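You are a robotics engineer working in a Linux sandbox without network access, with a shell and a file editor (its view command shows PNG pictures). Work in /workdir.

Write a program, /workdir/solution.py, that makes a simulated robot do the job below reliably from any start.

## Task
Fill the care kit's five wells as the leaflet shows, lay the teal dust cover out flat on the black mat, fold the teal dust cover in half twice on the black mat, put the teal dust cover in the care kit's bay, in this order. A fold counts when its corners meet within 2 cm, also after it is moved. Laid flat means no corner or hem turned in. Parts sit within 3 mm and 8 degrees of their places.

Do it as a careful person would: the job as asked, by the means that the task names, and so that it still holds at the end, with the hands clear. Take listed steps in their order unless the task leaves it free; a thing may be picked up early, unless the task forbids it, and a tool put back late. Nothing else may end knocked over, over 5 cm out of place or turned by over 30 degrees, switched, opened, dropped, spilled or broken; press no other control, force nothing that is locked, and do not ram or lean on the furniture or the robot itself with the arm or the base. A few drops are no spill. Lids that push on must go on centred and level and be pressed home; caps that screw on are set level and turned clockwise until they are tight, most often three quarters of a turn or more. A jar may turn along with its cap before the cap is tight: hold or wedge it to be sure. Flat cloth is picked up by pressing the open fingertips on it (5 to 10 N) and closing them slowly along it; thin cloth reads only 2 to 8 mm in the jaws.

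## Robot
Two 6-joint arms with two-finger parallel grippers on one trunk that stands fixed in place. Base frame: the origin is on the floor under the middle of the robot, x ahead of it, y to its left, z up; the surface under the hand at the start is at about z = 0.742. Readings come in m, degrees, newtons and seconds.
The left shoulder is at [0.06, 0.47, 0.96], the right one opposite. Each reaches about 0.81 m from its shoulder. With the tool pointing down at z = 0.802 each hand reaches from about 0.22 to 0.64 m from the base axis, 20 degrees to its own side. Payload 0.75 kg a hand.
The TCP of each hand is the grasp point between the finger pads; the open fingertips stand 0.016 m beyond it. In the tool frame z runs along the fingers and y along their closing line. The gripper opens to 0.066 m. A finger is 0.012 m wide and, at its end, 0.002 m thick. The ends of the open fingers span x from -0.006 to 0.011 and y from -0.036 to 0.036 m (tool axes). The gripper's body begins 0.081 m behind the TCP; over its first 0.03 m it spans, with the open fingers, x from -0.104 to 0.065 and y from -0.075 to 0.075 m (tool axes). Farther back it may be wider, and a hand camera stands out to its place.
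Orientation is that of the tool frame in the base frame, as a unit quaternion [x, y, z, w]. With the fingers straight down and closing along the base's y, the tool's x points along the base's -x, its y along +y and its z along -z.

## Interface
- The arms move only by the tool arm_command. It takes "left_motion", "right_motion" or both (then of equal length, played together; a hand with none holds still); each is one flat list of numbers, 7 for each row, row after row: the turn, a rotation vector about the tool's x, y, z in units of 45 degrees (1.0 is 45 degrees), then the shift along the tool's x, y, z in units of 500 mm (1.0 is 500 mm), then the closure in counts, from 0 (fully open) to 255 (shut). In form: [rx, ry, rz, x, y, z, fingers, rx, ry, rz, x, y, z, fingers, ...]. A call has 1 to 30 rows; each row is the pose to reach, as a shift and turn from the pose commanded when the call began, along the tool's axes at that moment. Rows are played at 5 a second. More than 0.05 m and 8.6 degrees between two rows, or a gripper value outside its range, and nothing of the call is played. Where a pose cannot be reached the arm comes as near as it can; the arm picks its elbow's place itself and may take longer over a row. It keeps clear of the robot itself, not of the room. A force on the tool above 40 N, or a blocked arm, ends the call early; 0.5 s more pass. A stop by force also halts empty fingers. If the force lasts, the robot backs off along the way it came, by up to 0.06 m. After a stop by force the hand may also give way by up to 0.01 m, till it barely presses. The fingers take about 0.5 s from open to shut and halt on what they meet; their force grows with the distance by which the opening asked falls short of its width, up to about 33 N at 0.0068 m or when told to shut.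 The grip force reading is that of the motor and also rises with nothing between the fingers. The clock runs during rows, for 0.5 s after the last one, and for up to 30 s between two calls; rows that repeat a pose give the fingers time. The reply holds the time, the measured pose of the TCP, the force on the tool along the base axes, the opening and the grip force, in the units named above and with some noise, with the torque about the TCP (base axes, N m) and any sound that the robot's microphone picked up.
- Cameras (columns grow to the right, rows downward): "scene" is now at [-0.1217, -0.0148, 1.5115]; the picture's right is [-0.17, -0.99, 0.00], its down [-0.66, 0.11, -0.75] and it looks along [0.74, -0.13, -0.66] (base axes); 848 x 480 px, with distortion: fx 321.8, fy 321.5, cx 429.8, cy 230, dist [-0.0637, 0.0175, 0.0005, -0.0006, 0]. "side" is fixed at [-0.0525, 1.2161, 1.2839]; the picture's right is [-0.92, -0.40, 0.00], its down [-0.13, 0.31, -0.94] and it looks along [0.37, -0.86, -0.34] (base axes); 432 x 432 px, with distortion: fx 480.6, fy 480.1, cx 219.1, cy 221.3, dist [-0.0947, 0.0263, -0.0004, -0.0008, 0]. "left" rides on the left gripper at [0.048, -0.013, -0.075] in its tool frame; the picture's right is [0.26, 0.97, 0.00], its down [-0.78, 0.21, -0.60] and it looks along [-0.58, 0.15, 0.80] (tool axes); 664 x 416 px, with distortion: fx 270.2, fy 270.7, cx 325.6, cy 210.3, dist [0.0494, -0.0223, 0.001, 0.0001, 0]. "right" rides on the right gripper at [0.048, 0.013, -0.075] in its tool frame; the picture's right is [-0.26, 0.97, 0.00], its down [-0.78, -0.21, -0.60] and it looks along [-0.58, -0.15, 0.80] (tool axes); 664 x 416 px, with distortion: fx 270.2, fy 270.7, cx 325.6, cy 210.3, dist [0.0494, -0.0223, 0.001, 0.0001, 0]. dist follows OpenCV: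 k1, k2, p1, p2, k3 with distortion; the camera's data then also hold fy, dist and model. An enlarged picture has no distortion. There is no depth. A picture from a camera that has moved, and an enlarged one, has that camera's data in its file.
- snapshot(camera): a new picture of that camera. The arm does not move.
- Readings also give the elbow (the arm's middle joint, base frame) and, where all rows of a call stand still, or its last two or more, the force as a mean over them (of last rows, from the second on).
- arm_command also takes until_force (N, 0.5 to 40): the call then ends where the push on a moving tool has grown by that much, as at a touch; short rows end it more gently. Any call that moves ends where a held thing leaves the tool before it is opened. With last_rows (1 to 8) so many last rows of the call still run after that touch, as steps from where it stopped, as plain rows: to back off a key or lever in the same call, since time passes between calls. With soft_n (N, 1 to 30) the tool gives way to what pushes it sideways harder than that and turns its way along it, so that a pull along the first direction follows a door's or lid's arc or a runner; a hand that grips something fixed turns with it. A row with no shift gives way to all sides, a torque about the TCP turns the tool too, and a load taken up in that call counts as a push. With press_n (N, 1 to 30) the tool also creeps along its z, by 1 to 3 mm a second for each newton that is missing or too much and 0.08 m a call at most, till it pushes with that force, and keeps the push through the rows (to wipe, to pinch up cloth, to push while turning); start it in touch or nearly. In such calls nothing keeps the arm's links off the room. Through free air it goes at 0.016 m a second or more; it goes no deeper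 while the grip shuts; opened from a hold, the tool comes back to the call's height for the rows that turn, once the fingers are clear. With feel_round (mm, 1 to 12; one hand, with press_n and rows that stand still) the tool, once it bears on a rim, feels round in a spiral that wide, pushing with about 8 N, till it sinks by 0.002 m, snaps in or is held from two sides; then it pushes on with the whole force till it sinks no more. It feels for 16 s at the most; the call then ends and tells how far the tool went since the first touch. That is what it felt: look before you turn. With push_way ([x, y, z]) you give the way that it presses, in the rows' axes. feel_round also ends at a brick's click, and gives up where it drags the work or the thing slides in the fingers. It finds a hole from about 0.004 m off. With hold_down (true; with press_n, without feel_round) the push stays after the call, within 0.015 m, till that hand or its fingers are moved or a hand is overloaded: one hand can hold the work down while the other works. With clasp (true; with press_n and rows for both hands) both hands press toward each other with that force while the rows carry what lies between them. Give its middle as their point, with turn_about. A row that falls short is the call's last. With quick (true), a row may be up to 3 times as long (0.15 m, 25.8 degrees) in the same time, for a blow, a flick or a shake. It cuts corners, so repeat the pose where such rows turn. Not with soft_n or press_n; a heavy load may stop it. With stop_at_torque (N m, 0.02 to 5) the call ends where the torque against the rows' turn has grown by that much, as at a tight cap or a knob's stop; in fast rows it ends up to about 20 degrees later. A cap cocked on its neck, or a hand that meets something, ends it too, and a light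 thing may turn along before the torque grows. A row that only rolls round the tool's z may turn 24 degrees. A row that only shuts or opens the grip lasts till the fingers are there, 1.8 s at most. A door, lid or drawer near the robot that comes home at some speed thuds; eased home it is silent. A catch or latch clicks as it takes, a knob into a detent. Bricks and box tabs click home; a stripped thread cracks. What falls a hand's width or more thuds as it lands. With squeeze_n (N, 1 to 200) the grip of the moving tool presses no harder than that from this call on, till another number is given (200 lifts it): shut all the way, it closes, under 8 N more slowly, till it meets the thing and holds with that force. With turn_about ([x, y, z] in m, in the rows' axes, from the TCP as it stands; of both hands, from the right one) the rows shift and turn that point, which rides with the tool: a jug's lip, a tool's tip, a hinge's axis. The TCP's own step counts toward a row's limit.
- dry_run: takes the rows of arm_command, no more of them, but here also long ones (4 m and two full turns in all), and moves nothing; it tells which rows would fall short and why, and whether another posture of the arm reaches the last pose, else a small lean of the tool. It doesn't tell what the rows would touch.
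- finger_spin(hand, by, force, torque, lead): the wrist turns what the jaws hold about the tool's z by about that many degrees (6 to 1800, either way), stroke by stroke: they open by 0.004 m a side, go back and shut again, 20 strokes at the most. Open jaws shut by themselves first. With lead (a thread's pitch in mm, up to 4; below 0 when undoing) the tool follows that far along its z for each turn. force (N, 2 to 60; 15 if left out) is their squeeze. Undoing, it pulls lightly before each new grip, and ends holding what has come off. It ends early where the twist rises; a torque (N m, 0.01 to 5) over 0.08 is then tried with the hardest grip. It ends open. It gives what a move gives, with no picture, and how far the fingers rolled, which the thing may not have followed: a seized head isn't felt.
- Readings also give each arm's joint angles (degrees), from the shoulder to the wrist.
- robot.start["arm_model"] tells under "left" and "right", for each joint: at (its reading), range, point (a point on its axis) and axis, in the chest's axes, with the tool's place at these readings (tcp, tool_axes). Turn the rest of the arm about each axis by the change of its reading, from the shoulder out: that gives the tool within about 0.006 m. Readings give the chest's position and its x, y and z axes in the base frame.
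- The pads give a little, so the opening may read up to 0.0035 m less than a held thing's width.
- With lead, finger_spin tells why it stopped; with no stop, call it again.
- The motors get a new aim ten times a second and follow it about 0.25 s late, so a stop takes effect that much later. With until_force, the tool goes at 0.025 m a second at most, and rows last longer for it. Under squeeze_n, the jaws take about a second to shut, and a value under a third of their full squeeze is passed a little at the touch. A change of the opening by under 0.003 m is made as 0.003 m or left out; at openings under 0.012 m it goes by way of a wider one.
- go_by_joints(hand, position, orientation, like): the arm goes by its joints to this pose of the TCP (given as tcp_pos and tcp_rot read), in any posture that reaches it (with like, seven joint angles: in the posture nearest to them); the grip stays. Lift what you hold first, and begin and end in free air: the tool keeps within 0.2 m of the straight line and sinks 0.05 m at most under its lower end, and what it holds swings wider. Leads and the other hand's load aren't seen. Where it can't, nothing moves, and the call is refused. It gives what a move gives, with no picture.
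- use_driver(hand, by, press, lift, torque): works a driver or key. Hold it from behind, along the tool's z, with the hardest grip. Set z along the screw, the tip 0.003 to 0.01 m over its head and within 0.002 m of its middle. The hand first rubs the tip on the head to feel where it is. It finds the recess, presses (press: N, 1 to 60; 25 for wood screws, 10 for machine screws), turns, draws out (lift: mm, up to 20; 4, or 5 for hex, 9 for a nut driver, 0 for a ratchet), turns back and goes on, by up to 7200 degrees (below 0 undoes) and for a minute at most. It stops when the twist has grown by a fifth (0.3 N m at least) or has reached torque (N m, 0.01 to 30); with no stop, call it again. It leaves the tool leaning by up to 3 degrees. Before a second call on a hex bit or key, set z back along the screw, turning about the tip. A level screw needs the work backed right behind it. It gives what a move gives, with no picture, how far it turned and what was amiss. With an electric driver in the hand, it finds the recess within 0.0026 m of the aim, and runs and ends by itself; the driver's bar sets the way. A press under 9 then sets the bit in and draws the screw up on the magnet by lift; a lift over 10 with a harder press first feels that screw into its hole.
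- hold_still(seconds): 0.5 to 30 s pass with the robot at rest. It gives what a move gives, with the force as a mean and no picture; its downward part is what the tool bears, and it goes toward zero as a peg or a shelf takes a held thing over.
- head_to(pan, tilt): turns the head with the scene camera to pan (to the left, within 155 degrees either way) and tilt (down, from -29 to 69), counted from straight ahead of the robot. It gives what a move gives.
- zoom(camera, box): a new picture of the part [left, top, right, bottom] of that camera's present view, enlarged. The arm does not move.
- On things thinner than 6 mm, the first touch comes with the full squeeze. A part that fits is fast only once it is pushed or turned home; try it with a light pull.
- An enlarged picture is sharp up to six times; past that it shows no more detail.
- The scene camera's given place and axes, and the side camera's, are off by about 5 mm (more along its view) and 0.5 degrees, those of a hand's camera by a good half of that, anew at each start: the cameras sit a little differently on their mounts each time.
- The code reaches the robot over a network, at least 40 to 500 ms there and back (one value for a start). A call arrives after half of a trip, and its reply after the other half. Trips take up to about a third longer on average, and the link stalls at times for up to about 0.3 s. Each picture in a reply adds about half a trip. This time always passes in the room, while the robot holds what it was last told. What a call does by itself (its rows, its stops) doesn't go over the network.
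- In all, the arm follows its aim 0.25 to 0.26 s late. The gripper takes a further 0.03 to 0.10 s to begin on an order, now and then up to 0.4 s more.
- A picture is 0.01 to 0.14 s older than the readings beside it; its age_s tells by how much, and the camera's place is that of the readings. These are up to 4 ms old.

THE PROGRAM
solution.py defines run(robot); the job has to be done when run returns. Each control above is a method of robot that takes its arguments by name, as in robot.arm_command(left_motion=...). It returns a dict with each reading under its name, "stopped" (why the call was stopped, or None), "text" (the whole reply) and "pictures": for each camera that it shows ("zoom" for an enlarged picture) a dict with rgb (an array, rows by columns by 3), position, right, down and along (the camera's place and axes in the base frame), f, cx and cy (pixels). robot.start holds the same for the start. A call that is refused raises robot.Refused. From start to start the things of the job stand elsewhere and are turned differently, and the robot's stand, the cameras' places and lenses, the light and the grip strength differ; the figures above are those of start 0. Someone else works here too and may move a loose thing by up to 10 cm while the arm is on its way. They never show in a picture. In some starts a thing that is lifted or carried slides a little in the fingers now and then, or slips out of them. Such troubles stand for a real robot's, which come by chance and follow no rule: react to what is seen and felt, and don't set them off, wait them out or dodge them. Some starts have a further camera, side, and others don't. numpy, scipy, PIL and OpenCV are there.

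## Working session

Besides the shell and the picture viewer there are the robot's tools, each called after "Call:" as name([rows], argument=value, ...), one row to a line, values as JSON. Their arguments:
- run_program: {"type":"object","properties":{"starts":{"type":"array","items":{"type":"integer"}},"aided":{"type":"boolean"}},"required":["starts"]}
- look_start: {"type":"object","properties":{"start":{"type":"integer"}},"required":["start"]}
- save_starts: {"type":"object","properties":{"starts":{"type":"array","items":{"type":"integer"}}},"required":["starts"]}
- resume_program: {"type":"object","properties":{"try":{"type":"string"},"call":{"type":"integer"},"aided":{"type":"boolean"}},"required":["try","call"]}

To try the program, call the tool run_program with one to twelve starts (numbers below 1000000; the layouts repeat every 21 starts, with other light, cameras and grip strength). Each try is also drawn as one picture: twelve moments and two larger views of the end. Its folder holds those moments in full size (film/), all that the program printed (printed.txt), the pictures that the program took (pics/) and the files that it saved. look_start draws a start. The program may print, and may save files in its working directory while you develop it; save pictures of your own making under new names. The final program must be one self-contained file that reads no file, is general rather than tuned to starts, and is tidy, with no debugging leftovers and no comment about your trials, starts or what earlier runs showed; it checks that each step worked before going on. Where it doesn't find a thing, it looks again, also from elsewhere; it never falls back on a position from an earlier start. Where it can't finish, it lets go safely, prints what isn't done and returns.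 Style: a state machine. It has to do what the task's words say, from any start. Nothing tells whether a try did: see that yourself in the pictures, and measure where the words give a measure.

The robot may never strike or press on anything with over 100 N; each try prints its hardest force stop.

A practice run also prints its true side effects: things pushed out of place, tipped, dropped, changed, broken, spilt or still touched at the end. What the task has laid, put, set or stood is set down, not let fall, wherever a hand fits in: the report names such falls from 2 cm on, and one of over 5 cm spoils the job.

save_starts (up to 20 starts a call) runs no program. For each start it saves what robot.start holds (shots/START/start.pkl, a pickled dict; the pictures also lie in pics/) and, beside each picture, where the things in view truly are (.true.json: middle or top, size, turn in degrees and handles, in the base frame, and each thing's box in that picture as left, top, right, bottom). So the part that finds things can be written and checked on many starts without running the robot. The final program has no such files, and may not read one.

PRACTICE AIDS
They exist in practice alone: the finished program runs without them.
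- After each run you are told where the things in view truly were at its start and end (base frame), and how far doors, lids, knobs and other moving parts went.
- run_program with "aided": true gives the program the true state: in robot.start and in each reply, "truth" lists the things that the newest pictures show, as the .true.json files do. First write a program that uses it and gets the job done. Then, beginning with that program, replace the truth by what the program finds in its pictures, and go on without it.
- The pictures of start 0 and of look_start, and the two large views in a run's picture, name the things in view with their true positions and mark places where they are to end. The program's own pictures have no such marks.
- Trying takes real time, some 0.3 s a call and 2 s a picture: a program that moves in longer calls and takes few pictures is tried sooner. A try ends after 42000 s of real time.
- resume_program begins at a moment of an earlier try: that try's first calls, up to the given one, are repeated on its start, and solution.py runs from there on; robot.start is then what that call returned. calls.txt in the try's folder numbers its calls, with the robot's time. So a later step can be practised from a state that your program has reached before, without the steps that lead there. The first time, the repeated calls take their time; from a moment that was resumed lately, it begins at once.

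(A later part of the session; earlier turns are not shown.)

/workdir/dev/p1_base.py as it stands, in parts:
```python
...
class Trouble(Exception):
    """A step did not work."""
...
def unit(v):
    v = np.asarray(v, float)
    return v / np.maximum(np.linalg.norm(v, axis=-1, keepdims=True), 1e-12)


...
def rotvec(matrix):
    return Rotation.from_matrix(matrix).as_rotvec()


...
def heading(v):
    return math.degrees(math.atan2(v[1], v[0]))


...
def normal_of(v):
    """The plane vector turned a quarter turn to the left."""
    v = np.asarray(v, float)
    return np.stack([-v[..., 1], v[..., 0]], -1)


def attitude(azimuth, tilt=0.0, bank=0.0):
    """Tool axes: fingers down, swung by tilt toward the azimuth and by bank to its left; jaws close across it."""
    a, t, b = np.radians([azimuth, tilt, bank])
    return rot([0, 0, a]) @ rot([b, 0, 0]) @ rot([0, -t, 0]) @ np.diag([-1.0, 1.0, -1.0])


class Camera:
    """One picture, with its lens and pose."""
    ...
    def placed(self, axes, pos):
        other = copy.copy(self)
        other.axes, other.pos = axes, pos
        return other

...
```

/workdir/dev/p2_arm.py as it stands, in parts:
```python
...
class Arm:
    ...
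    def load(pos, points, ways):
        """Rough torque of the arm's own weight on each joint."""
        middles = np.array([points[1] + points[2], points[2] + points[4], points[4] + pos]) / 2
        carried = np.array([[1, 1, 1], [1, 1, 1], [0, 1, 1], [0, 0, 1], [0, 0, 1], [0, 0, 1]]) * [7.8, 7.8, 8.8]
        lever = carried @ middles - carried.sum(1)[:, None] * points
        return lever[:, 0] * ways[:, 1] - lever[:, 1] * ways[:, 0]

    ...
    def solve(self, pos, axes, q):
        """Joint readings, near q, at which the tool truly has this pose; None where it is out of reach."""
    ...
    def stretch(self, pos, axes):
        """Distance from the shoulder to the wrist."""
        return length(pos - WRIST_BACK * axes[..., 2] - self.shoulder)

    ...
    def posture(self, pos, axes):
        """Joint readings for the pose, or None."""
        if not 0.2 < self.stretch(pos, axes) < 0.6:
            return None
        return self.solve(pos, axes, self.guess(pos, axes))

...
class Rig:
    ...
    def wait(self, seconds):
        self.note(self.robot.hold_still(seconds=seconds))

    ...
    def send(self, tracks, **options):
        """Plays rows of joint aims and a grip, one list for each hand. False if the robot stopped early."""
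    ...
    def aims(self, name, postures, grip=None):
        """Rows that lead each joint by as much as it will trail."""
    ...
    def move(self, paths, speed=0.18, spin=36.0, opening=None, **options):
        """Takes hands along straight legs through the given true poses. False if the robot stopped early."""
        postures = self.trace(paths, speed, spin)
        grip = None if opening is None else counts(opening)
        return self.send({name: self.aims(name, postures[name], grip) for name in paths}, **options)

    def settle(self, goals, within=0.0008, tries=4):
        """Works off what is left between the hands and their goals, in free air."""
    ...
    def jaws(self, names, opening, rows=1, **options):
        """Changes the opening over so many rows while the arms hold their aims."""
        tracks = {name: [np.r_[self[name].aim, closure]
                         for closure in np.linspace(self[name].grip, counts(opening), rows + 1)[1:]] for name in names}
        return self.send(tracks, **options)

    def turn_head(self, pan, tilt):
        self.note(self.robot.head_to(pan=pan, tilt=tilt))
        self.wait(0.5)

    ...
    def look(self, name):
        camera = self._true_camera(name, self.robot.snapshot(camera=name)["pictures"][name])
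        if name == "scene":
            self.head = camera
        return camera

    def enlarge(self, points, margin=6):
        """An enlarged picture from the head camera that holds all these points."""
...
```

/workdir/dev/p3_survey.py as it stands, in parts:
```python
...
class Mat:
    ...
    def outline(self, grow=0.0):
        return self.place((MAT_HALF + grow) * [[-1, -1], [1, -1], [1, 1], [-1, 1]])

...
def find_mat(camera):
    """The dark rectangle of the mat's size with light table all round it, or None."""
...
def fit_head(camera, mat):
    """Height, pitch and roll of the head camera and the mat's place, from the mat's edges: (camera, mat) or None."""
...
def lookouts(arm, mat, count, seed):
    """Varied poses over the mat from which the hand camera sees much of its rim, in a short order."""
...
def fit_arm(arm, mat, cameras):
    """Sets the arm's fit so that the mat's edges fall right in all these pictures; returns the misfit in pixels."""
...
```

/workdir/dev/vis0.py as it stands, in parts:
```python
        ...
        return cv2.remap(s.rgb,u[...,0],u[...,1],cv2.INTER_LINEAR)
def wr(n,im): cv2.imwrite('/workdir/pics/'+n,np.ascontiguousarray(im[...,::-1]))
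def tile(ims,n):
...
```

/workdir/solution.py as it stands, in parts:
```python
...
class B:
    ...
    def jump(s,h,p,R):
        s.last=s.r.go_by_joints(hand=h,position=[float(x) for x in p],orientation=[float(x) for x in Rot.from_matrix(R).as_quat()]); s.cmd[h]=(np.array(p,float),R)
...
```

```bash
cd /workdir/dev; cat > p8_job.py <<'E'

# ---------------------------------------------------------------- the job

class Job:
    def __init__(self, robot):
        self.rig = Rig(robot)
        self.mat = None

    def rest_pose(self, name):
        arm = self.rig[name]
        bearing = SIDE[name] * 30
        return at(arm.shoulder[:2] + 0.28 * way(bearing), 1.06), attitude(bearing)

    def survey(self):
        rig = self.rig
        for name in HANDS:
            rig.jump(name, rig[name].posture(*self.rest_pose(name)))
        for pan, tilt in ((0, 48), (-15, 44), (15, 44), (0, 56)):
            rig.turn_head(pan, tilt)
            mat = find_mat(rig.look("scene"))
            if mat is None:
                continue
            camera = rig.enlarge(at(mat.outline(0.04), MAT_Z))
            fitted = fit_head(camera, mat)
            if fitted is not None:
                true, self.mat = fitted
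                rig.head_turn, rig.head_shift = camera.axes.T @ true.axes, (true.pos - camera.pos) @ camera.axes
                rig.head = rig.head.placed(true.axes, true.pos)
                return "calibrate"
        raise Trouble("the black mat is not in sight")

    def calibrate(self):
        rig = self.rig
        for name in HANDS:
            arm, cameras = rig[name], []
            for attempt in range(3):
                for q, _ in lookouts(arm, self.mat, 10 if attempt == 0 else 6, attempt):
                    rig.jump(name, q)
                    cameras.append(rig.look(name))
                misfit = fit_arm(arm, self.mat, cameras)
                if misfit < 0.5:
                    break
            else:
                raise Trouble(f"the {name} arm could not be calibrated")
            print(f"{name} arm calibrated to {misfit:.2f} px")
            rig.jump(name, arm.posture(*self.rest_pose(name)))
        return "find_kit"

E
cat > devkit.py <<'E'

# ================= DEV
import pickle, time, os, json
np.set_printoptions(precision=4,suppress=True,linewidth=200)
class Spy:
    def __init__(s,robot): s._r=robot; s.start=robot.start; s.Refused=robot.Refused; s.n=0; s.truth=robot.start.get('truth'); s.t=robot.start.get('t',0); s.last=robot.start
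    def __getattr__(s,k):
        f=getattr(s._r,k)
        def g(**kw):
            s.n+=1; r=f(**kw)
            if r.get('truth'): s.truth=r['truth']
            if 't' in r: s.t=r['t']; s.last=r
            if r.get('stopped'): print('   [stopped]',s.n,r['stopped'])
            for key in r:
                if 'short' in key or 'sound' in key or 'hear' in key: print('   [reply]',s.n,key,r[key])
            return r
        return g
    def thing(s,n):
        for t in s.truth or []:
            if n in t['name']: return t
LOG=[]
def keep(job,cam,tag,**kw):
    d=dict(cam.__dict__); d.update(tag=tag,n=job.rig.robot.n,truth=job.rig.robot.truth,poses={h:(*job.rig[h].pose,job.rig[h].opening) for h in HANDS},**kw)
    with open('log.pkl','ab') as f: pickle.dump(d,f)
    return cam
def start_key(robot):
    s=robot.start['pictures']['scene']; return '%.1f_%.1f_%.1f'%(s['f'],s['cx'],s['cy'])
def quick_setup(robot):
    spy=Spy(robot); job=Job(spy); rig=job.rig; fn='/workdir/dev/cache/%s.pkl'%start_key(robot)
    job.survey()
    if os.path.exists(fn):
        d=pickle.load(open(fn,'rb'))
        for h in HANDS: rig[h].fit=d[h]
        job.mat=Mat(*d['mat']); head=rig.head
        rig.head_turn,rig.head_shift=d['head']; rig.look('scene')
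    else:
        job.calibrate(); d={h:rig[h].fit for h in HANDS}; d['mat']=(job.mat.centre,job.mat.turn); d['head']=(rig.head_turn,rig.head_shift)
        pickle.dump(d,open('cal_%s.pkl'%start_key(robot),'wb'))
    return spy,job,rig
def status(rig,h,goal=None,tag=''):
    a=rig[h]; p,R=a.pose
    print('%s n%d t%.1f %s tip'%(tag,rig.robot.n,rig.robot.t,h[0]),a.tip,'' if goal is None else 'err %s %s dq %s'%(((p-goal[0])*1e3).round(1),np.degrees(rotvec(R@goal[1].T)).round(1),np.degrees(a.q-a.solve(*goal,a.q)).round(2)),'F',a.force,'w',a.opening)
def tip_pose(tip,axes): return np.asarray(tip,float)-axes@TIP,axes
E
cat > exp2.py <<'E'
def run(robot):
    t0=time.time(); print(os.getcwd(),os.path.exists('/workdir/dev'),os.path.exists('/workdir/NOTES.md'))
    spy,job,rig=quick_setup(robot); print('setup',spy.n,spy.t,time.time()-t0,job.mat.centre)
    def cl(tag):
        c=rig.enlarge(at(job.mat.outline(0.02),MAT_Z)); keep(job,c,tag); print(tag,spy.thing('cover')); return spy.thing('cover')
    T=cl('first'); corner=np.array(T['own_corners'][3]); mid=np.array(T['centre'])
    h='left' if corner[1]>0 else 'right'; a=rig[h]; o=OTHER[h]
    inward=unit((mid-corner)[:2]); g=corner[:2]+inward*0.025
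    az=heading(inward); R=attitude(az,0)
    for tilt in range(0,40,5):
        R=rot(at(-normal_of(way(a.bearing(g))),0)*math.radians(tilt))@attitude(az,0)
        if a.stretch(*tip_pose(at(g,MAT_Z),R))<0.58: break
    R=attitude(a.bearing(g),tilt) if tilt>0 else R
    print('grasp',h,g,az,tilt)
    G=tip_pose(at(g,0.90),R); rig.jump(h,a.posture(*G)); status(rig,h,G,'jump')
    keep(job,rig.enlarge(G[0]+np.array([[-.12,-.15,-.03],[.12,.15,.22]])),'gripper')
    G=tip_pose(at(g,MAT_Z+.03),R); rig.move({h:[G]},opening=0.04); status(rig,h,G,'move')
    for k in range(3): rig.settle({h:G},tries=1); status(rig,h,G,'settle')
    keep(job,rig.look(h),'pre')
    G=tip_pose(at(g,MAT_Z+.006),R); rig.move({h:[G]},speed=.04); status(rig,h,G,'down')
    q=a.q.copy()
    for d in (3,0,-3,-6,-9,-12):
        G=tip_pose(at(g,MAT_Z+d*.001),R); q2=a.solve(*G,q); rig.send({h:rig.aims(h,[q,q2])}); q=q2; status(rig,h,G,'press%d'%d)
    rig.jaws([h],0,rows=10); status(rig,h,G,'shut'); keep(job,rig.look(h),'shut')
    G=tip_pose(at(g,MAT_Z+.05),R); rig.move({h:[G]},speed=.06); status(rig,h,G,'up'); cl('lifted')
    P=np.array([0.40,job.mat.centre[1]*.5,1.26]); R=attitude(a.bearing(P),70); G=tip_pose(P,R)
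    rig.move({h:[tip_pose(at(g,0.95),attitude(a.bearing(g),30)),G]}); status(rig,h,G,'high'); rig.wait(1.5)
    keep(job,rig.enlarge(P+np.array([[0,-.2,0.05],[0,.2,-.55]])),'hang'); print(spy.thing('cover'))
    keep(job,rig.look('side') if False else Camera(robot.snapshot(camera='side')['pictures']['side']),'side')
    s=SIDE[h]; my=job.mat.centre[1]
    Q=[np.array([.42,my*.5-s*.0,1.15]),np.array([.42,my+s*.12,.95]),np.array([.42,my+s*.24,.79]),np.array([.42,my+s*.24,.755])]
    rig.move({h:[tip_pose(p,attitude(a.bearing(p),t)) for p,t in zip(Q,(55,30,10,10))]},speed=.12); status(rig,h,None,'laid')
    rig.jaws([h],0.04,rows=3); rig.move({h:[tip_pose(Q[-1]+[0,0,.15],attitude(a.bearing(Q[-1]),10))]}); rig.jump(h,a.posture(*job.rest_pose(h)))
    cl('laid'); print(time.time()-t0)
E
mkdir -p cache; cat > mk.sh <<'E'
#!/bin/sh
cd /workdir/dev; cat p[0-8]*.py devkit.py "$@" > ../solution.py; python3 -m py_compile ../solution.py && echo built
E
chmod +x mk.sh; ./mk.sh exp2.py
```

```text
built
```

Call:
run_program(starts=[0,1,2,5], aided=true)

```text
start 0: the program ran to its end; ended at 102 s after 76 calls; force stops 0; side effects: none; picture: runs/005_start0/film.png
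truly, at the start (base frame, m): small grease tub middle [0.309, 0.429, 0.764], turned 64.0 degrees; oil dropper bottle middle [0.455, 0.404, 0.789], turned -153.0 degrees; spare tap tube middle [0.472, 0.466, 0.784], turned -106.0 degrees; push grease gun middle [0.605, 0.455, 0.789], turned 47.0 degrees; fuse vial middle [0.557, 0.459, 0.768], turned -100.0 degrees; teal dust cover middle [0.506, 0.051, 0.767], its own corners [[0.529, 0.1, 0.743], [0.612, 0.043, 0.744], [0.464, 0.088, 0.779], [0.361, 0.024, 0.743]], 18% lying open; black mat top [0.48, 0.12, 0.742], turned -90.0 degrees; care kit's bay top [0.515, -0.275, 0.744], turned -90.0 degrees; care kit case middle [0.482, -0.275, 0.757], turned -90.0 degrees
truly, at the end (base frame, m): small grease tub middle [0.309, 0.429, 0.764], turned 64.0 degrees; oil dropper bottle middle [0.458, 0.407, 0.789], turned -154.0 degrees; spare tap tube middle [0.472, 0.466, 0.784], turned -106.0 degrees; push grease gun middle [0.605, 0.455, 0.789], turned 47.0 degrees; fuse vial middle [0.557, 0.459, 0.768], turned -100.0 degrees; teal dust cover middle [0.442, 0.214, 0.757], its own corners [[0.41, 0.044, 0.743], [0.406, 0.017, 0.762], [0.455, 0.378, 0.741], [0.431, 0.363, 0.743]], 31% lying open; black mat top [0.48, 0.12, 0.742], turned -90.0 degrees; care kit's bay top [0.515, -0.275, 0.744], turned -90.0 degrees
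 -0.9  0. ] [-0.2 -0.  -0.1] dq [ 0.05 -0.01  0.01  0.1  -0.14 -0.1 ] F [ 3.2 -3.6  4.9] w 0.0399
press3 n58 t68.3 l tip [0.3848 0.0285 0.7443] err [-0.7 -0.1 -0.7] [0.1 0.2 0. ] dq [ 0.03  0.14 -0.13  0.13  0.16  0.  ] F [-15.5  17.8   6.3] w 0.0399
press0 n59 t69.4 l tip [0.3866 0.0265 0.7438] err [ 0.9 -2.   1.8] [-0.4 -0.3 -0. ] dq [ 0.03 -0.12 -0.14  0.03 -0.27  0.  ] F [ 0.8 -2.6  7. ] w 0.0397
press-3 n60 t70.3 l tip [0.3866 0.0265 0.7437] err [ 0.9 -2.   4.7] [-0.4 -0.3 -0. ] dq [ 0.03 -0.42 -0.14  0.03  0.03  0.  ] F [-8.8  9.9  9.4] w 0.0397
press-6 n61 t71.2 l tip [0.3867 0.0262 0.7436] err [ 1.  -2.2  7.6] [-0.5 -0.3 -0. ] dq [ 0.04 -0.7  -0.19  0.03  0.32  0.  ] F [-9.5 13.  11.9] w 0.0395
press-9 n62 t72.1 l tip [0.3869 0.026  0.7435] err [ 1.2 -2.4 10.5] [-0.5 -0.4 -0. ] dq [ 0.03 -1.03 -0.13  0.03  0.52  0.  ] F [-12.3  16.   13.4] w 0.0393
press-12 n63 t73.0 l tip [0.388  0.0247 0.7432] err [ 2.3 -3.7 13.2] [-0.7 -0.5 -0. ] dq [ 0.02 -1.12 -0.52  0.02  0.77  0.  ] F [-16.2  18.3  15.8] w 0.0393
shut n64 t80.5 l tip [0.3893 0.0181 0.7435] err [ 3.4 -9.9 13.5] [-1.9 -1.1 -0.1] dq [ 0.22 -0.93 -0.94  0.29 -0.35  0.  ] F [-8.   8.1 10.8] w 0.0073
up n66 t82.4 l tip [0.3865 0.029  0.7912] err [ 0.9  0.4 -0.8] [ 0.2 -0.  -0. ] dq [-0.03  0.26 -0.34 -0.19  0.25 -0.01] F [ 3.9 -5.3 -8.8] w 0.0071
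lifted {'name': 'teal dust cover', 'centre': [0.503, 0.052, 0.773], 'corners': [[0.596, 0.1, 0.752], [0.365, 0.022, 0.801], [0.382, -0.025, 0.757], [0.611, 0.04, 0.744]], 'top_z': 0.842, 'own_corners': [[0.53, 0.1, 0.743], [0.611, 0.04, 0.744], [0.43, 0.077, 0.77], [0.365, 0.022, 0.801]], 'lies_open': 0.16}
high n68 t87.2 l tip [0.4007 0.0607 1.2555] err [ 0.7 -2.3 -4.4] [ 0.5  0.2 -0.1] dq [ 0.13  0.43  0.03 -0.16  0.07 -0.04] F [ 0.4 -3.  -5.3] w 0.0069
{'name': 'teal dust cover', 'centre': [0.41, 0.046, 1.088], 'corners': [[0.402, 0.127, 1.232], [0.361, 0.023, 1.223], [0.4, -0.029, 0.891], [0.465, 0.065, 0.882]], 'top_z': 1.294, 'own_corners': [[0.367, 0.031, 0.866], [0.414, -0.023, 0.884], [0.386, 0.102, 1.221], [0.39, 0.075, 1.253]], 'lies_open': 0.08}
laid n71 t96.0 l tip [0.42   0.3648 0.7549]  F [ 1.9 -1.8  5.7] w 0.0065
laid {'name': 'teal dust cover', 'centre': [0.442, 0.214, 0.757], 'corners': [[0.374, 0.331, 0.756], [0.381, 0.027, 0.752], [0.499, 0.082, 0.754], [0.495, 0.39, 0.751]], 'top_z': 0.795, 'own_corners': [[0.41, 0.044, 0.743], [0.406, 0.017, 0.762], [0.455, 0.378, 0.741], [0.431, 0.363, 0.743]], 'lies_open': 0.31}
441.75871109962463

start 1: the program ran to its end; ended at 106 s after 76 calls; force stops 0; side effects: none; picture: runs/005_start1/film.png
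truly, at the start (base frame, m): small grease tub middle [0.551, 0.331, 0.765], turned -171.0 degrees; oil dropper bottle middle [0.507, 0.396, 0.789], turned 150.0 degrees; spare tap tube middle [0.313, 0.494, 0.784], turned -66.0 degrees; push grease gun middle [0.388, 0.386, 0.789], turned -175.0 degrees; fuse vial middle [0.573, 0.502, 0.768], turned -5.0 degrees; teal dust cover middle [0.497, 0.06, 0.762], its own corners [[0.512, 0.115, 0.743], [0.608, 0.097, 0.743], [0.414, 0.062, 0.754], [0.345, 0.026, 0.743]], 21% lying open; black mat top [0.48, 0.07, 0.742], turned -90.0 degrees; care kit's bay top [0.515, -0.325, 0.744], turned -90.0 degrees; care kit case middle [0.482, -0.325, 0.757], turned -90.0 degrees
truly, at the end (base frame, m): small grease tub middle [0.551, 0.331, 0.765], turned -171.0 degrees; oil dropper bottle middle [0.507, 0.396, 0.789], turned 150.0 degrees; spare tap tube middle [0.313, 0.494, 0.784], turned -66.0 degrees; push grease gun middle [0.388, 0.386, 0.789], turned -175.0 degrees; fuse vial middle [0.573, 0.502, 0.768], turned -5.0 degrees; teal dust cover middle [0.438, 0.088, 0.756], its own corners [[0.453, 0.082, 0.745], [0.435, -0.029, 0.743], [0.443, 0.148, 0.743], [0.407, 0.327, 0.753]], 40% lying open; black mat top [0.48, 0.07, 0.742], turned -90.0 degrees; care kit's bay top [0.515, -0.325, 0.744], turned -90.0 degrees; care kit case middle [0.482, -0.325, 0.757], turned -90.0 degrees
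] [ 0.2  0.1 -0.1] dq [ 0.04 -0.02  0.41 -0.   -0.2  -0.05] F [-2.6  1.7  5.3] w 0.0398
press3 n58 t71.4 l tip [0.3699 0.0311 0.7454] err [ 0.5 -0.4  0.4] [-0.  -0.1  0.3] dq [ 0.02  0.02 -0.13 -0.11  0.02  0.35] F [-13.4  17.4   4.7] w 0.0398
press0 n59 t72.6 l tip [0.3705 0.0296 0.7431] err [ 1.  -1.7  1.1] [-0.6 -0.4  0.2] dq [ 0.02 -0.25  0.28 -0.01 -0.78  0.25] F [ 1.3 -2.2  6.1] w 0.0398
press-3 n60 t73.6 l tip [0.3707 0.0294 0.7432] err [ 1.2 -2.   4.2] [-0.4 -0.3  0. ] dq [ 0.02 -0.36 -0.17 -0.01 -0.02  0.05] F [ 0.1 -0.1  9. ] w 0.0396
press-6 n61 t74.5 l tip [0.3708 0.0291 0.743 ] err [ 1.3 -2.2  7. ] [-0.5 -0.4  0. ] dq [ 0.02 -0.69 -0.09 -0.01  0.14  0.05] F [-0.4  0.5 12.3] w 0.0391
press-9 n62 t75.5 l tip [0.3711 0.0289 0.743 ] err [ 1.6 -2.4 10. ] [-0.6 -0.4 -0.1] dq [ 0.01 -0.98 -0.15 -0.01  0.45 -0.05] F [-13.9  21.4  15.2] w 0.0389
press-12 n63 t76.4 l tip [0.3713 0.0284 0.7429] err [ 1.8 -2.9 12.9] [-0.6 -0.5 -0.2] dq [ 0.03 -1.24 -0.25 -0.04  0.74 -0.15] F [-13.3  19.1  18.2] w 0.0384
shut n64 t84.2 l tip [0.3733 0.0216 0.743 ] err [ 3.6 -9.3 13. ] [-1.8 -1.1  0.2] dq [ 0.2  -0.89 -0.93  0.19 -0.26  0.35] F [-5.7  5.9 12.5] w 0.0029
up n66 t86.2 l tip [0.3694 0.0318 0.7905] err [-0.   0.2 -1.5] [ 0.2 -0.1 -0.2] dq [ 0.06  0.12  0.08 -0.22 -0.15 -0.06] F [-0.6  1.4 -9.4] w 0.0019
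lifted {'name': 'teal dust cover', 'centre': [0.497, 0.059, 0.763], 'corners': [[0.57, 0.144, 0.748], [0.35, 0.025, 0.8], [0.39, -0.052, 0.753], [0.608, 0.097, 0.743]], 'top_z': 0.801, 'own_corners': [[0.512, 0.115, 0.743], [0.608, 0.097, 0.743], [0.414, 0.047, 0.785], [0.35, 0.025, 0.8]], 'lies_open': 0.21}
high n68 t91.2 l tip [0.4    0.0362 1.2561] err [ 0.1 -1.  -3.7] [ 0.5  0.5 -0. ] dq [ 0.04  0.28 -0.09  0.06  0.54  0.02] F [ 1.  -3.4 -6.2] w 0.0019
{'name': 'teal dust cover', 'centre': [0.403, 0.018, 1.02], 'corners': [[0.47, 0.095, 0.879], [0.31, 0.039, 0.957], [0.306, -0.039, 0.924], [0.479, -0.004, 0.816]], 'top_z': 1.274, 'own_corners': [[0.371, 0.05, 0.897], [0.438, -0.027, 0.776], [0.421, 0.018, 0.964], [0.388, 0.044, 1.246]], 'lies_open': 0.14}
laid n71 t100.2 l tip [0.4186 0.3129 0.7559]  F [ 1.6 -0.4  5.7] w 0.0019
laid {'name': 'teal dust cover', 'centre': [0.438, 0.088, 0.756], 'corners': [[0.431, 0.309, 0.748], [0.407, 0.327, 0.753], [0.387, -0.061, 0.743], [0.502, -0.046, 0.772]], 'top_z': 0.791, 'own_corners': [[0.453, 0.082, 0.745], [0.435, -0.029, 0.743], [0.443, 0.148, 0.743], [0.407, 0.327, 0.753]], 'lies_open': 0.4}
424.92458391189575

start 2: the program ran to its end; ended at 114 s after 76 calls; force stops 0; side effects: none; picture: runs/005_start2/film.png
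truly, at the start (base frame, m): small grease tub middle [0.314, 0.096, 0.764], turned -86.0 degrees; oil dropper bottle middle [0.376, 0.255, 0.789], turned -178.0 degrees; spare tap tube middle [0.378, 0.164, 0.784], turned -102.0 degrees; push grease gun middle [0.469, 0.33, 0.789], turned 18.0 degrees; fuse vial middle [0.549, 0.128, 0.768], turned 152.0 degrees; teal dust cover middle [0.489, -0.123, 0.767], its own corners [[0.524, -0.077, 0.743], [0.592, -0.155, 0.743], [0.504, -0.099, 0.806], [0.324, -0.089, 0.743]], 21% lying open; black mat top [0.48, -0.18, 0.742], turned -90.0 degrees; care kit's bay top [0.515, -0.575, 0.744], turned -90.0 degrees; care kit case middle [0.482, -0.575, 0.757], turned -90.0 degrees; care kit leaflet middle [0.801, -0.129, 0.873], turned -92.0 degrees
truly, at the end (base frame, m): small grease tub middle [0.314, 0.096, 0.764], turned -86.0 degrees; oil dropper bottle middle [0.376, 0.255, 0.789], turned -178.0 degrees; spare tap tube middle [0.378, 0.164, 0.784], turned -102.0 degrees; push grease gun middle [0.469, 0.33, 0.789], turned 18.0 degrees; fuse vial middle [0.549, 0.128, 0.768], turned 152.0 degrees; teal dust cover middle [0.487, -0.124, 0.766], its own corners [[0.524, -0.077, 0.743], [0.6, -0.155, 0.743], [0.497, -0.101, 0.808], [0.329, -0.076, 0.743]], 22% lying open; black mat top [0.48, -0.18, 0.742], turned -90.0 degrees; care kit's bay top [0.515, -0.575, 0.744], turned -90.0 degrees; care kit case middle [0.482, -0.575, 0.757], turned -90.0 degrees
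.2 -0.6  0.2] [-0.1 -0.1  0.1] dq [ 0.01 -0.06  0.08 -0.2  -0.    0.01] F [-10.6 -13.5   4.8] w 0.0395
press0 n59 t78.2 r tip [ 0.3498 -0.0929  0.7437] err [1.2 1.1 1.8] [ 0.3 -0.4  0.1] dq [ 0.03 -0.22  0.02 -0.2  -0.28  0.01] F [-0.7 -0.4  6.6] w 0.0398
press-3 n60 t79.2 r tip [ 0.3498 -0.0928  0.7433] err [1.2 1.2 4.4] [ 0.3 -0.4  0.2] dq [ 0.04 -0.54  0.05 -0.19 -0.02  0.01] F [-2.7 -3.7 10. ] w 0.04
press-6 n61 t80.3 r tip [ 0.3499 -0.0926  0.7433] err [1.3 1.4 7.3] [ 0.4 -0.4  0.1] dq [ 0.01 -0.91  0.08 -0.1   0.24  0.01] F [-5.  -6.4 14.6] w 0.0405
press-9 n62 t81.3 r tip [ 0.35   -0.0922  0.7432] err [ 1.4  1.7 10.2] [ 0.5 -0.5  0.1] dq [ 0.02 -1.26  0.1  -0.1   0.48  0.01] F [-7.7 -9.4 18.3] w 0.0408
press-12 n63 t82.4 r tip [ 0.3502 -0.0919  0.7432] err [ 1.5  2.  13.2] [ 0.5 -0.5 -0. ] dq [ 0.03 -1.61  0.07 -0.1   0.82  0.11] F [ -9.  -12.3  22.8] w 0.0413
shut n64 t90.4 r tip [ 0.3532 -0.0915  0.743 ] err [ 4.5  2.2 13.1] [ 0.9 -0.8 -0.1] dq [-0.23 -1.53 -0.04 -0.08  0.38 -0.09] F [-4.8 -7.9 21.7] w 0.0015
   [stopped] 66 stopped in row 4 (right hand): the held thing left the tool; the commanded pose is now the measured one
up n66 t93.0 r tip [ 0.3502 -0.0934  0.7741] err [  1.6   0.6 -17.9] [ 0.3 -0.4  0.1] dq [-0.05  1.87  0.52 -0.19 -2.88  0.  ] F [1.6 2.7 0.6] w 0.0
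lifted {'name': 'teal dust cover', 'centre': [0.487, -0.124, 0.766], 'corners': [[0.587, -0.094, 0.746], [0.329, -0.076, 0.743], [0.344, -0.163, 0.757], [0.6, -0.155, 0.743]], 'top_z': 0.814, 'own_corners': [[0.524, -0.077, 0.743], [0.6, -0.155, 0.743], [0.497, -0.101, 0.808], [0.329, -0.076, 0.743]], 'lies_open': 0.22}
high n68 t98.2 r tip [ 0.402  -0.0873  1.2527] err [ 2.1  1.5 -7.1] [-0.4  0.8  0.1] dq [-0.22  0.47  0.37  0.67 -0.01 -0.33] F [-9.1 -9.4 -9.2] w 0.0
{'name': 'teal dust cover', 'centre': [0.487, -0.124, 0.766], 'corners': [[0.587, -0.094, 0.746], [0.329, -0.076, 0.743], [0.344, -0.163, 0.757], [0.6, -0.155, 0.743]], 'top_z': 0.814, 'own_corners': [[0.524, -0.077, 0.743], [0.6, -0.155, 0.743], [0.497, -0.101, 0.808], [0.329, -0.076, 0.743]], 'lies_open': 0.22}
laid n71 t107.7 r tip [ 0.418  -0.4193  0.7537]  F [4.6 0.5 6.7] w 0.0
laid {'name': 'teal dust cover', 'centre': [0.487, -0.124, 0.766], 'corners': [[0.587, -0.094, 0.746], [0.329, -0.076, 0.743], [0.344, -0.163, 0.757], [0.6, -0.155, 0.743]], 'top_z': 0.814, 'own_corners': [[0.524, -0.077, 0.743], [0.6, -0.155, 0.743], [0.497, -0.101, 0.808], [0.329, -0.076, 0.743]], 'lies_open': 0.22}
358.9318861961365

start 5: the program ran to its end; ended at 85 s after 76 calls; force stops 1, the hardest at 40 N; side effects: none; picture: runs/005_start5/film.png
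truly, at the start (base frame, m): small grease tub middle [0.421, 0.277, 0.764], turned -158.0 degrees; oil dropper bottle middle [0.341, 0.247, 0.789], turned -169.0 degrees; spare tap tube middle [0.401, 0.357, 0.784], turned -85.0 degrees; push grease gun middle [0.429, 0.191, 0.789], turned 27.0 degrees; fuse vial middle [0.29, 0.202, 0.768], turned -23.0 degrees; teal dust cover middle [0.522, -0.07, 0.766], its own corners [[0.559, -0.017, 0.743], [0.627, -0.089, 0.743], [0.496, -0.043, 0.797], [0.359, -0.088, 0.743]], 21% lying open; black mat top [0.48, -0.08, 0.742], turned -90.0 degrees; care kit's bay top [0.515, -0.475, 0.744], turned -90.0 degrees; care kit case middle [0.482, -0.475, 0.757], turned -90.0 degrees
truly, at the end (base frame, m): small grease tub middle [0.421, 0.277, 0.764], turned -158.0 degrees; oil dropper bottle middle [0.341, 0.247, 0.789], turned -169.0 degrees; spare tap tube middle [0.401, 0.357, 0.784], turned -85.0 degrees; push grease gun middle [0.429, 0.191, 0.789], turned 27.0 degrees; fuse vial middle [0.29, 0.202, 0.768], turned -23.0 degrees; teal dust cover middle [0.397, -0.158, 0.753], its own corners [[0.442, -0.123, 0.743], [0.364, -0.058, 0.743], [0.378, -0.094, 0.754], [0.391, -0.331, 0.748]], 36% lying open; black mat top [0.48, -0.08, 0.742], turned -90.0 degrees; care kit's bay top [0.515, -0.476, 0.744], turned -90.0 degrees; care kit case middle [0.482, -0.476, 0.757], turned -90.0 degrees
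 F [-11.8 -14.    6.2] w 0.0403
press0 n59 t62.0 r tip [ 0.3841 -0.0842  0.7432] err [0.3 1.  1.2] [ 0.2 -0.   0.2] dq [-0.01 -0.09 -0.09  0.17 -0.01 -0.26] F [-0.1  0.   8.3] w 0.0406
press-3 n60 t62.7 r tip [ 0.3842 -0.0843  0.7432] err [0.4 0.9 4.2] [ 0.2 -0.  -0.2] dq [-0.02 -0.44 -0.08  0.17  0.33  0.04] F [-5.8 -5.8 11.2] w 0.0403
press-6 n61 t63.5 r tip [ 0.3842 -0.0842  0.7431] err [0.4 1.  7.1] [ 0.2 -0.  -0.1] dq [-0.02 -0.76 -0.09  0.17  0.66  0.04] F [-11.5 -12.9  14.7] w 0.0406
press-9 n62 t64.3 r tip [ 0.3843 -0.084   0.7431] err [ 0.4  1.2 10.1] [ 0.3 -0.1 -0.2] dq [-0.01 -1.13 -0.04  0.17  0.9   0.14] F [-9.6 -9.8 18.9] w 0.0409
press-12 n63 t65.1 r tip [ 0.3843 -0.0838  0.743 ] err [ 0.4  1.4 13. ] [ 0.3 -0.1 -0.3] dq [ 0.   -1.45 -0.06  0.17  1.23  0.24] F [-16.6 -17.5  24.4] w 0.0413
   [stopped] 64 stopped in row 4 (right hand): the force on the tool passed its limit at 40 N (the readings are from after the stop); the commanded pose is now the measured one
shut n64 t66.5 r tip [ 0.3874 -0.0872  0.7433] err [ 3.5 -1.9 13.3] [-0.1 -0.3 -0.2] dq [-0.31 -1.47 -0.11 -0.43  1.47  0.14] F [-2.  -3.3  3.6] w 0.0238
up n66 t68.2 r tip [ 0.3826 -0.0836  0.7896] err [-1.2  1.6 -2.4] [0.2 0.1 0.2] dq [ 0.12  0.24  0.06  0.29 -0.41 -0.18] F [ 2.7  1.6 -8.3] w 0.0018
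lifted {'name': 'teal dust cover', 'centre': [0.521, -0.07, 0.769], 'corners': [[0.545, 0.002, 0.765], [0.357, -0.097, 0.798], [0.393, -0.134, 0.782], [0.627, -0.089, 0.743]], 'top_z': 0.811, 'own_corners': [[0.559, -0.017, 0.743], [0.627, -0.089, 0.743], [0.496, -0.046, 0.8], [0.357, -0.097, 0.798]], 'lies_open': 0.2}
high n68 t72.1 r tip [ 0.401  -0.04    1.2534] err [ 1.1 -1.5 -6.5] [-0.3  0.7 -0.1] dq [-0.32 -0.15  1.    0.6  -0.15 -0.24] F [ -9.8 -12.4 -10.8] w 0.0018
{'name': 'teal dust cover', 'centre': [0.4, -0.051, 1.03], 'corners': [[0.444, 0.035, 0.966], [0.317, -0.072, 0.838], [0.369, -0.146, 0.887], [0.488, -0.012, 0.93]], 'top_z': 1.275, 'own_corners': [[0.448, -0.068, 0.903], [0.367, -0.061, 0.785], [0.387, -0.045, 0.988], [0.393, -0.051, 1.231]], 'lies_open': 0.13}
laid n71 t80.0 r tip [ 0.4172 -0.3172  0.7514]  F [4.3 2.3 5.5] w 0.0018
laid {'name': 'teal dust cover', 'centre': [0.397, -0.158, 0.753], 'corners': [[0.342, -0.018, 0.747], [0.311, -0.268, 0.752], [0.43, -0.352, 0.751], [0.512, -0.112, 0.748]], 'top_z': 0.784, 'own_corners': [[0.442, -0.123, 0.743], [0.364, -0.058, 0.743], [0.378, -0.094, 0.754], [0.391, -0.331, 0.748]], 'lies_open': 0.36}
363.3250913619995
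```

```bash
cd /workdir; ls runs runs/005_start0; cut -c1-330 runs/005_start0/printed.txt
```

```text
runs:
003_start0
004_start0
004_start3
005_start0
005_start1
005_start2
005_start5

runs/005_start0:
cal_321.8_429.8_230.0.pkl
calls.txt
film
film.png
log.pkl
pics
printed.txt
solution.py
/workdir/runs/005_start0 True True
left arm calibrated to 0.14 px
right arm calibrated to 0.10 px
setup 48 58.6 154.70780777931213 [0.4802 0.1259]
first {'name': 'teal dust cover', 'centre': [0.506, 0.051, 0.767], 'corners': [[0.596, 0.101, 0.752], [0.361, 0.024, 0.743], [0.4, -0.043, 0.747], [0.612, 0.043, 0.744]], 'top_z': 0.813, 'own_corners': [[0.529, 0.1, 0.743], [0.612, 0.043, 0.744], [0.464, 0.088, 0.779], [0.361, 0.024, 0.743]], 'lies_open': 0.18}
grasp left [0.3856 0.0286] 10.548065418142125 0
jump n50 t61.4 l tip [0.3854 0.0307 0.9099] err [-0.4  2.3  9.9] [-0.6 -0.5 -0.1] dq [-0.09 -1.55  0.95 -0.07 -0.15 -0.23] F [-14.8  20.6  -2.4] w 0.0659
move n52 t63.1 l tip [0.3865 0.028  0.7757] err [ 1.  -0.5  3.7] [-0.1 -0.   0.1] dq [-0.06 -0.15 -0.45  0.03  0.54 -0.  ] F [ 3.3 -3.8  4.4] w 0.0399
settle n53 t64.0 l tip [0.3844 0.0294 0.769 ] err [-1.1  0.7 -3. ] [ 0.3  0.2 -0. ] dq [ 0.04  0.29  0.03  0.03  0.04 -0.  ] F [-3.7  4.8  3.6] w 0.0399
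settle n54 t64.9 l tip [0.3845 0.0303 0.7684] err [-1.   1.6 -3.6] [0.3 0.5 0.3] dq [-0.09  0.31  0.14  0.22  0.05  0.1 ] F [ 11.8 -17.   -6.8] w 0.0399
settle n55 t65.7 l tip [0.3873 0.0287 0.772 ] err [1.6 0.2 0. ] [-0.1 -0.2  0.2] dq [-0.12  0.05 -0.1  -0.09 -0.13  0.1 ] F [-0.6 -0.2 -7.1] w 0.0399
down n57 t67.4 l tip [0.3852 0.0277 0.748 ] err [-0.4 -0.9  0. ] [-0.2 -0.  -0.1] dq [ 0.05 -0.01  0.01  0.1  -0.14 -0.1 ] F [ 3.2 -3.6  4.9] w 0.0399
press3 n58 t68.3 l tip [0.3848 0.0285 0.7443] err [-0.7 -0.1 -0.7] [0.1 0.2 0. ] dq [ 0.03  0.14 -0.13  0.13  0.16  0.  ] F [-15.5  17.8   6.3] w 0.0399
press0 n59 t69.4 l tip [0.3866 0.0265 0.7438] err [ 0.9 -2.   1.8] [-0.4 -0.3 -0. ] dq [ 0.03 -0.12 -0.14  0.03 -0.27  0.  ] F [ 0.8 -2.6  7. ] w 0.0397
press-3 n60 t70.3 l tip [0.3866 0.0265 0.7437] err [ 0.9 -2.   4.7] [-0.4 -0.3 -0. ] dq [ 0.03 -0.42 -0.14  0.03  0.03  0.  ] F [-8.8  9.9  9.4] w 0.0397
press-6 n61 t71.2 l tip [0.3867 0.0262 0.7436] err [ 1.  -2.2  7.6] [-0.5 -0.3 -0. ] dq [ 0.04 -0.7  -0.19  0.03  0.32  0.  ] F [-9.5 13.  11.9] w 0.0395
press-9 n62 t72.1 l tip [0.3869 0.026  0.7435] err [ 1.2 -2.4 10.5] [-0.5 -0.4 -0. ] dq [ 0.03 -1.03 -0.13  0.03  0.52  0.  ] F [-12.3  16.   13.4] w 0.0393
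press-12 n63 t73.0 l tip [0.388  0.0247 0.7432] err [ 2.3 -3.7 13.2] [-0.7 -0.5 -0. ] dq [ 0.02 -1.12 -0.52  0.02  0.77  0.  ] F [-16.2  18.3  15.8] w 0.0393
shut n64 t80.5 l tip [0.3893 0.0181 0.7435] err [ 3.4 -9.9 13.5] [-1.9 -1.1 -0.1] dq [ 0.22 -0.93 -0.94  0.29 -0.35  0.  ] F [-8.   8.1 10.8] w 0.0073
up n66 t82.4 l tip [0.3865 0.029  0.7912] err [ 0.9  0.4 -0.8] [ 0.2 -0.  -0. ] dq [-0.03  0.26 -0.34 -0.19  0.25 -0.01] F [ 3.9 -5.3 -8.8] w 0.0071
lifted {'name': 'teal dust cover', 'centre': [0.503, 0.052, 0.773], 'corners': [[0.596, 0.1, 0.752], [0.365, 0.022, 0.801], [0.382, -0.025, 0.757], [0.611, 0.04, 0.744]], 'top_z': 0.842, 'own_corners': [[0.53, 0.1, 0.743], [0.611, 0.04, 0.744], [0.43, 0.077, 0.77], [0.365, 0.022, 0.801]], 'lies_open': 0.16}
high n68 t87.2 l tip [0.4007 0.0607 1.2555] err [ 0.7 -2.3 -4.4] [ 0.5  0.2 -0.1] dq [ 0.13  0.43  0.03 -0.16  0.07 -0.04] F [ 0.4 -3.  -5.3] w 0.0069
{'name': 'teal dust cover', 'centre': [0.41, 0.046, 1.088], 'corners': [[0.402, 0.127, 1.232], [0.361, 0.023, 1.223], [0.4, -0.029, 0.891], [0.465, 0.065, 0.882]], 'top_z': 1.294, 'own_corners': [[0.367, 0.031, 0.866], [0.414, -0.023, 0.884], [0.386, 0.102, 1.221], [0.39, 0.075, 1.253]], 'lies_open': 0.08}
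laid n71 t96.0 l tip [0.42   0.3648 0.7549]  F [ 1.9 -1.8  5.7] w 0.0065
laid {'name': 'teal dust cover', 'centre': [0.442, 0.214, 0.757], 'corners': [[0.374, 0.331, 0.756], [0.381, 0.027, 0.752], [0.499, 0.082, 0.754], [0.495, 0.39, 0.751]], 'top_z': 0.795, 'own_corners': [[0.41, 0.044, 0.743], [0.406, 0.017, 0.762], [0.455, 0.378, 0.741], [0.431, 0.363, 0.743]], 'lies_open': 0.31}
441.75871109962463
```

```bash
cd /workdir; cp runs/005_*/cal_*.pkl dev/cache/; cat > dev/view.py <<'E'
import sys,pickle,glob,re,numpy as np,cv2
def load(run):
    L=[]
    with open(f'/workdir/runs/{run}/log.pkl','rb') as f:
        while True:
            try: L.append(pickle.load(f))
            except EOFError: return L
def sheet(ims,n,w,out='a.png'):
    T=[]
    for tag,im in ims:
        h=int(w*482/848); s=min(w/im.shape[1],h/im.shape[0]); r=cv2.resize(im,None,fx=s,fy=s,interpolation=cv2.INTER_AREA); c=np.zeros((h,w,3),np.uint8); c[:r.shape[0],:r.shape[1]]=r[:h,:w]
        cv2.putText(c,tag,(3,13),0,.45,(255,0,0),1); T.append(c)
    while len(T)%n: T.append(T[0]*0)
    cv2.imwrite('/workdir/pics/'+out,np.vstack([np.hstack(T[i:i+n]) for i in range(0,len(T),n)])[...,::-1])
if __name__=='__main__':
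    pat,n,w=sys.argv[1],int(sys.argv[2]),int(sys.argv[3]); ims=[]
    for run in sys.argv[4:]:
        for e in load(run):
            if re.search(pat,e['tag']): ims.append((f"{run.split('start')[1]}:{e['n']} {e['tag']}",e.get('drawn',e['rgb'])))
    sheet(ims,n,w); print(len(ims))
E
python3 dev/view.py 'gripper|shut|hang|side|laid' 3 520 005_start1 005_start5; mv pics/a.png pics/b.png
```

```text
10
```

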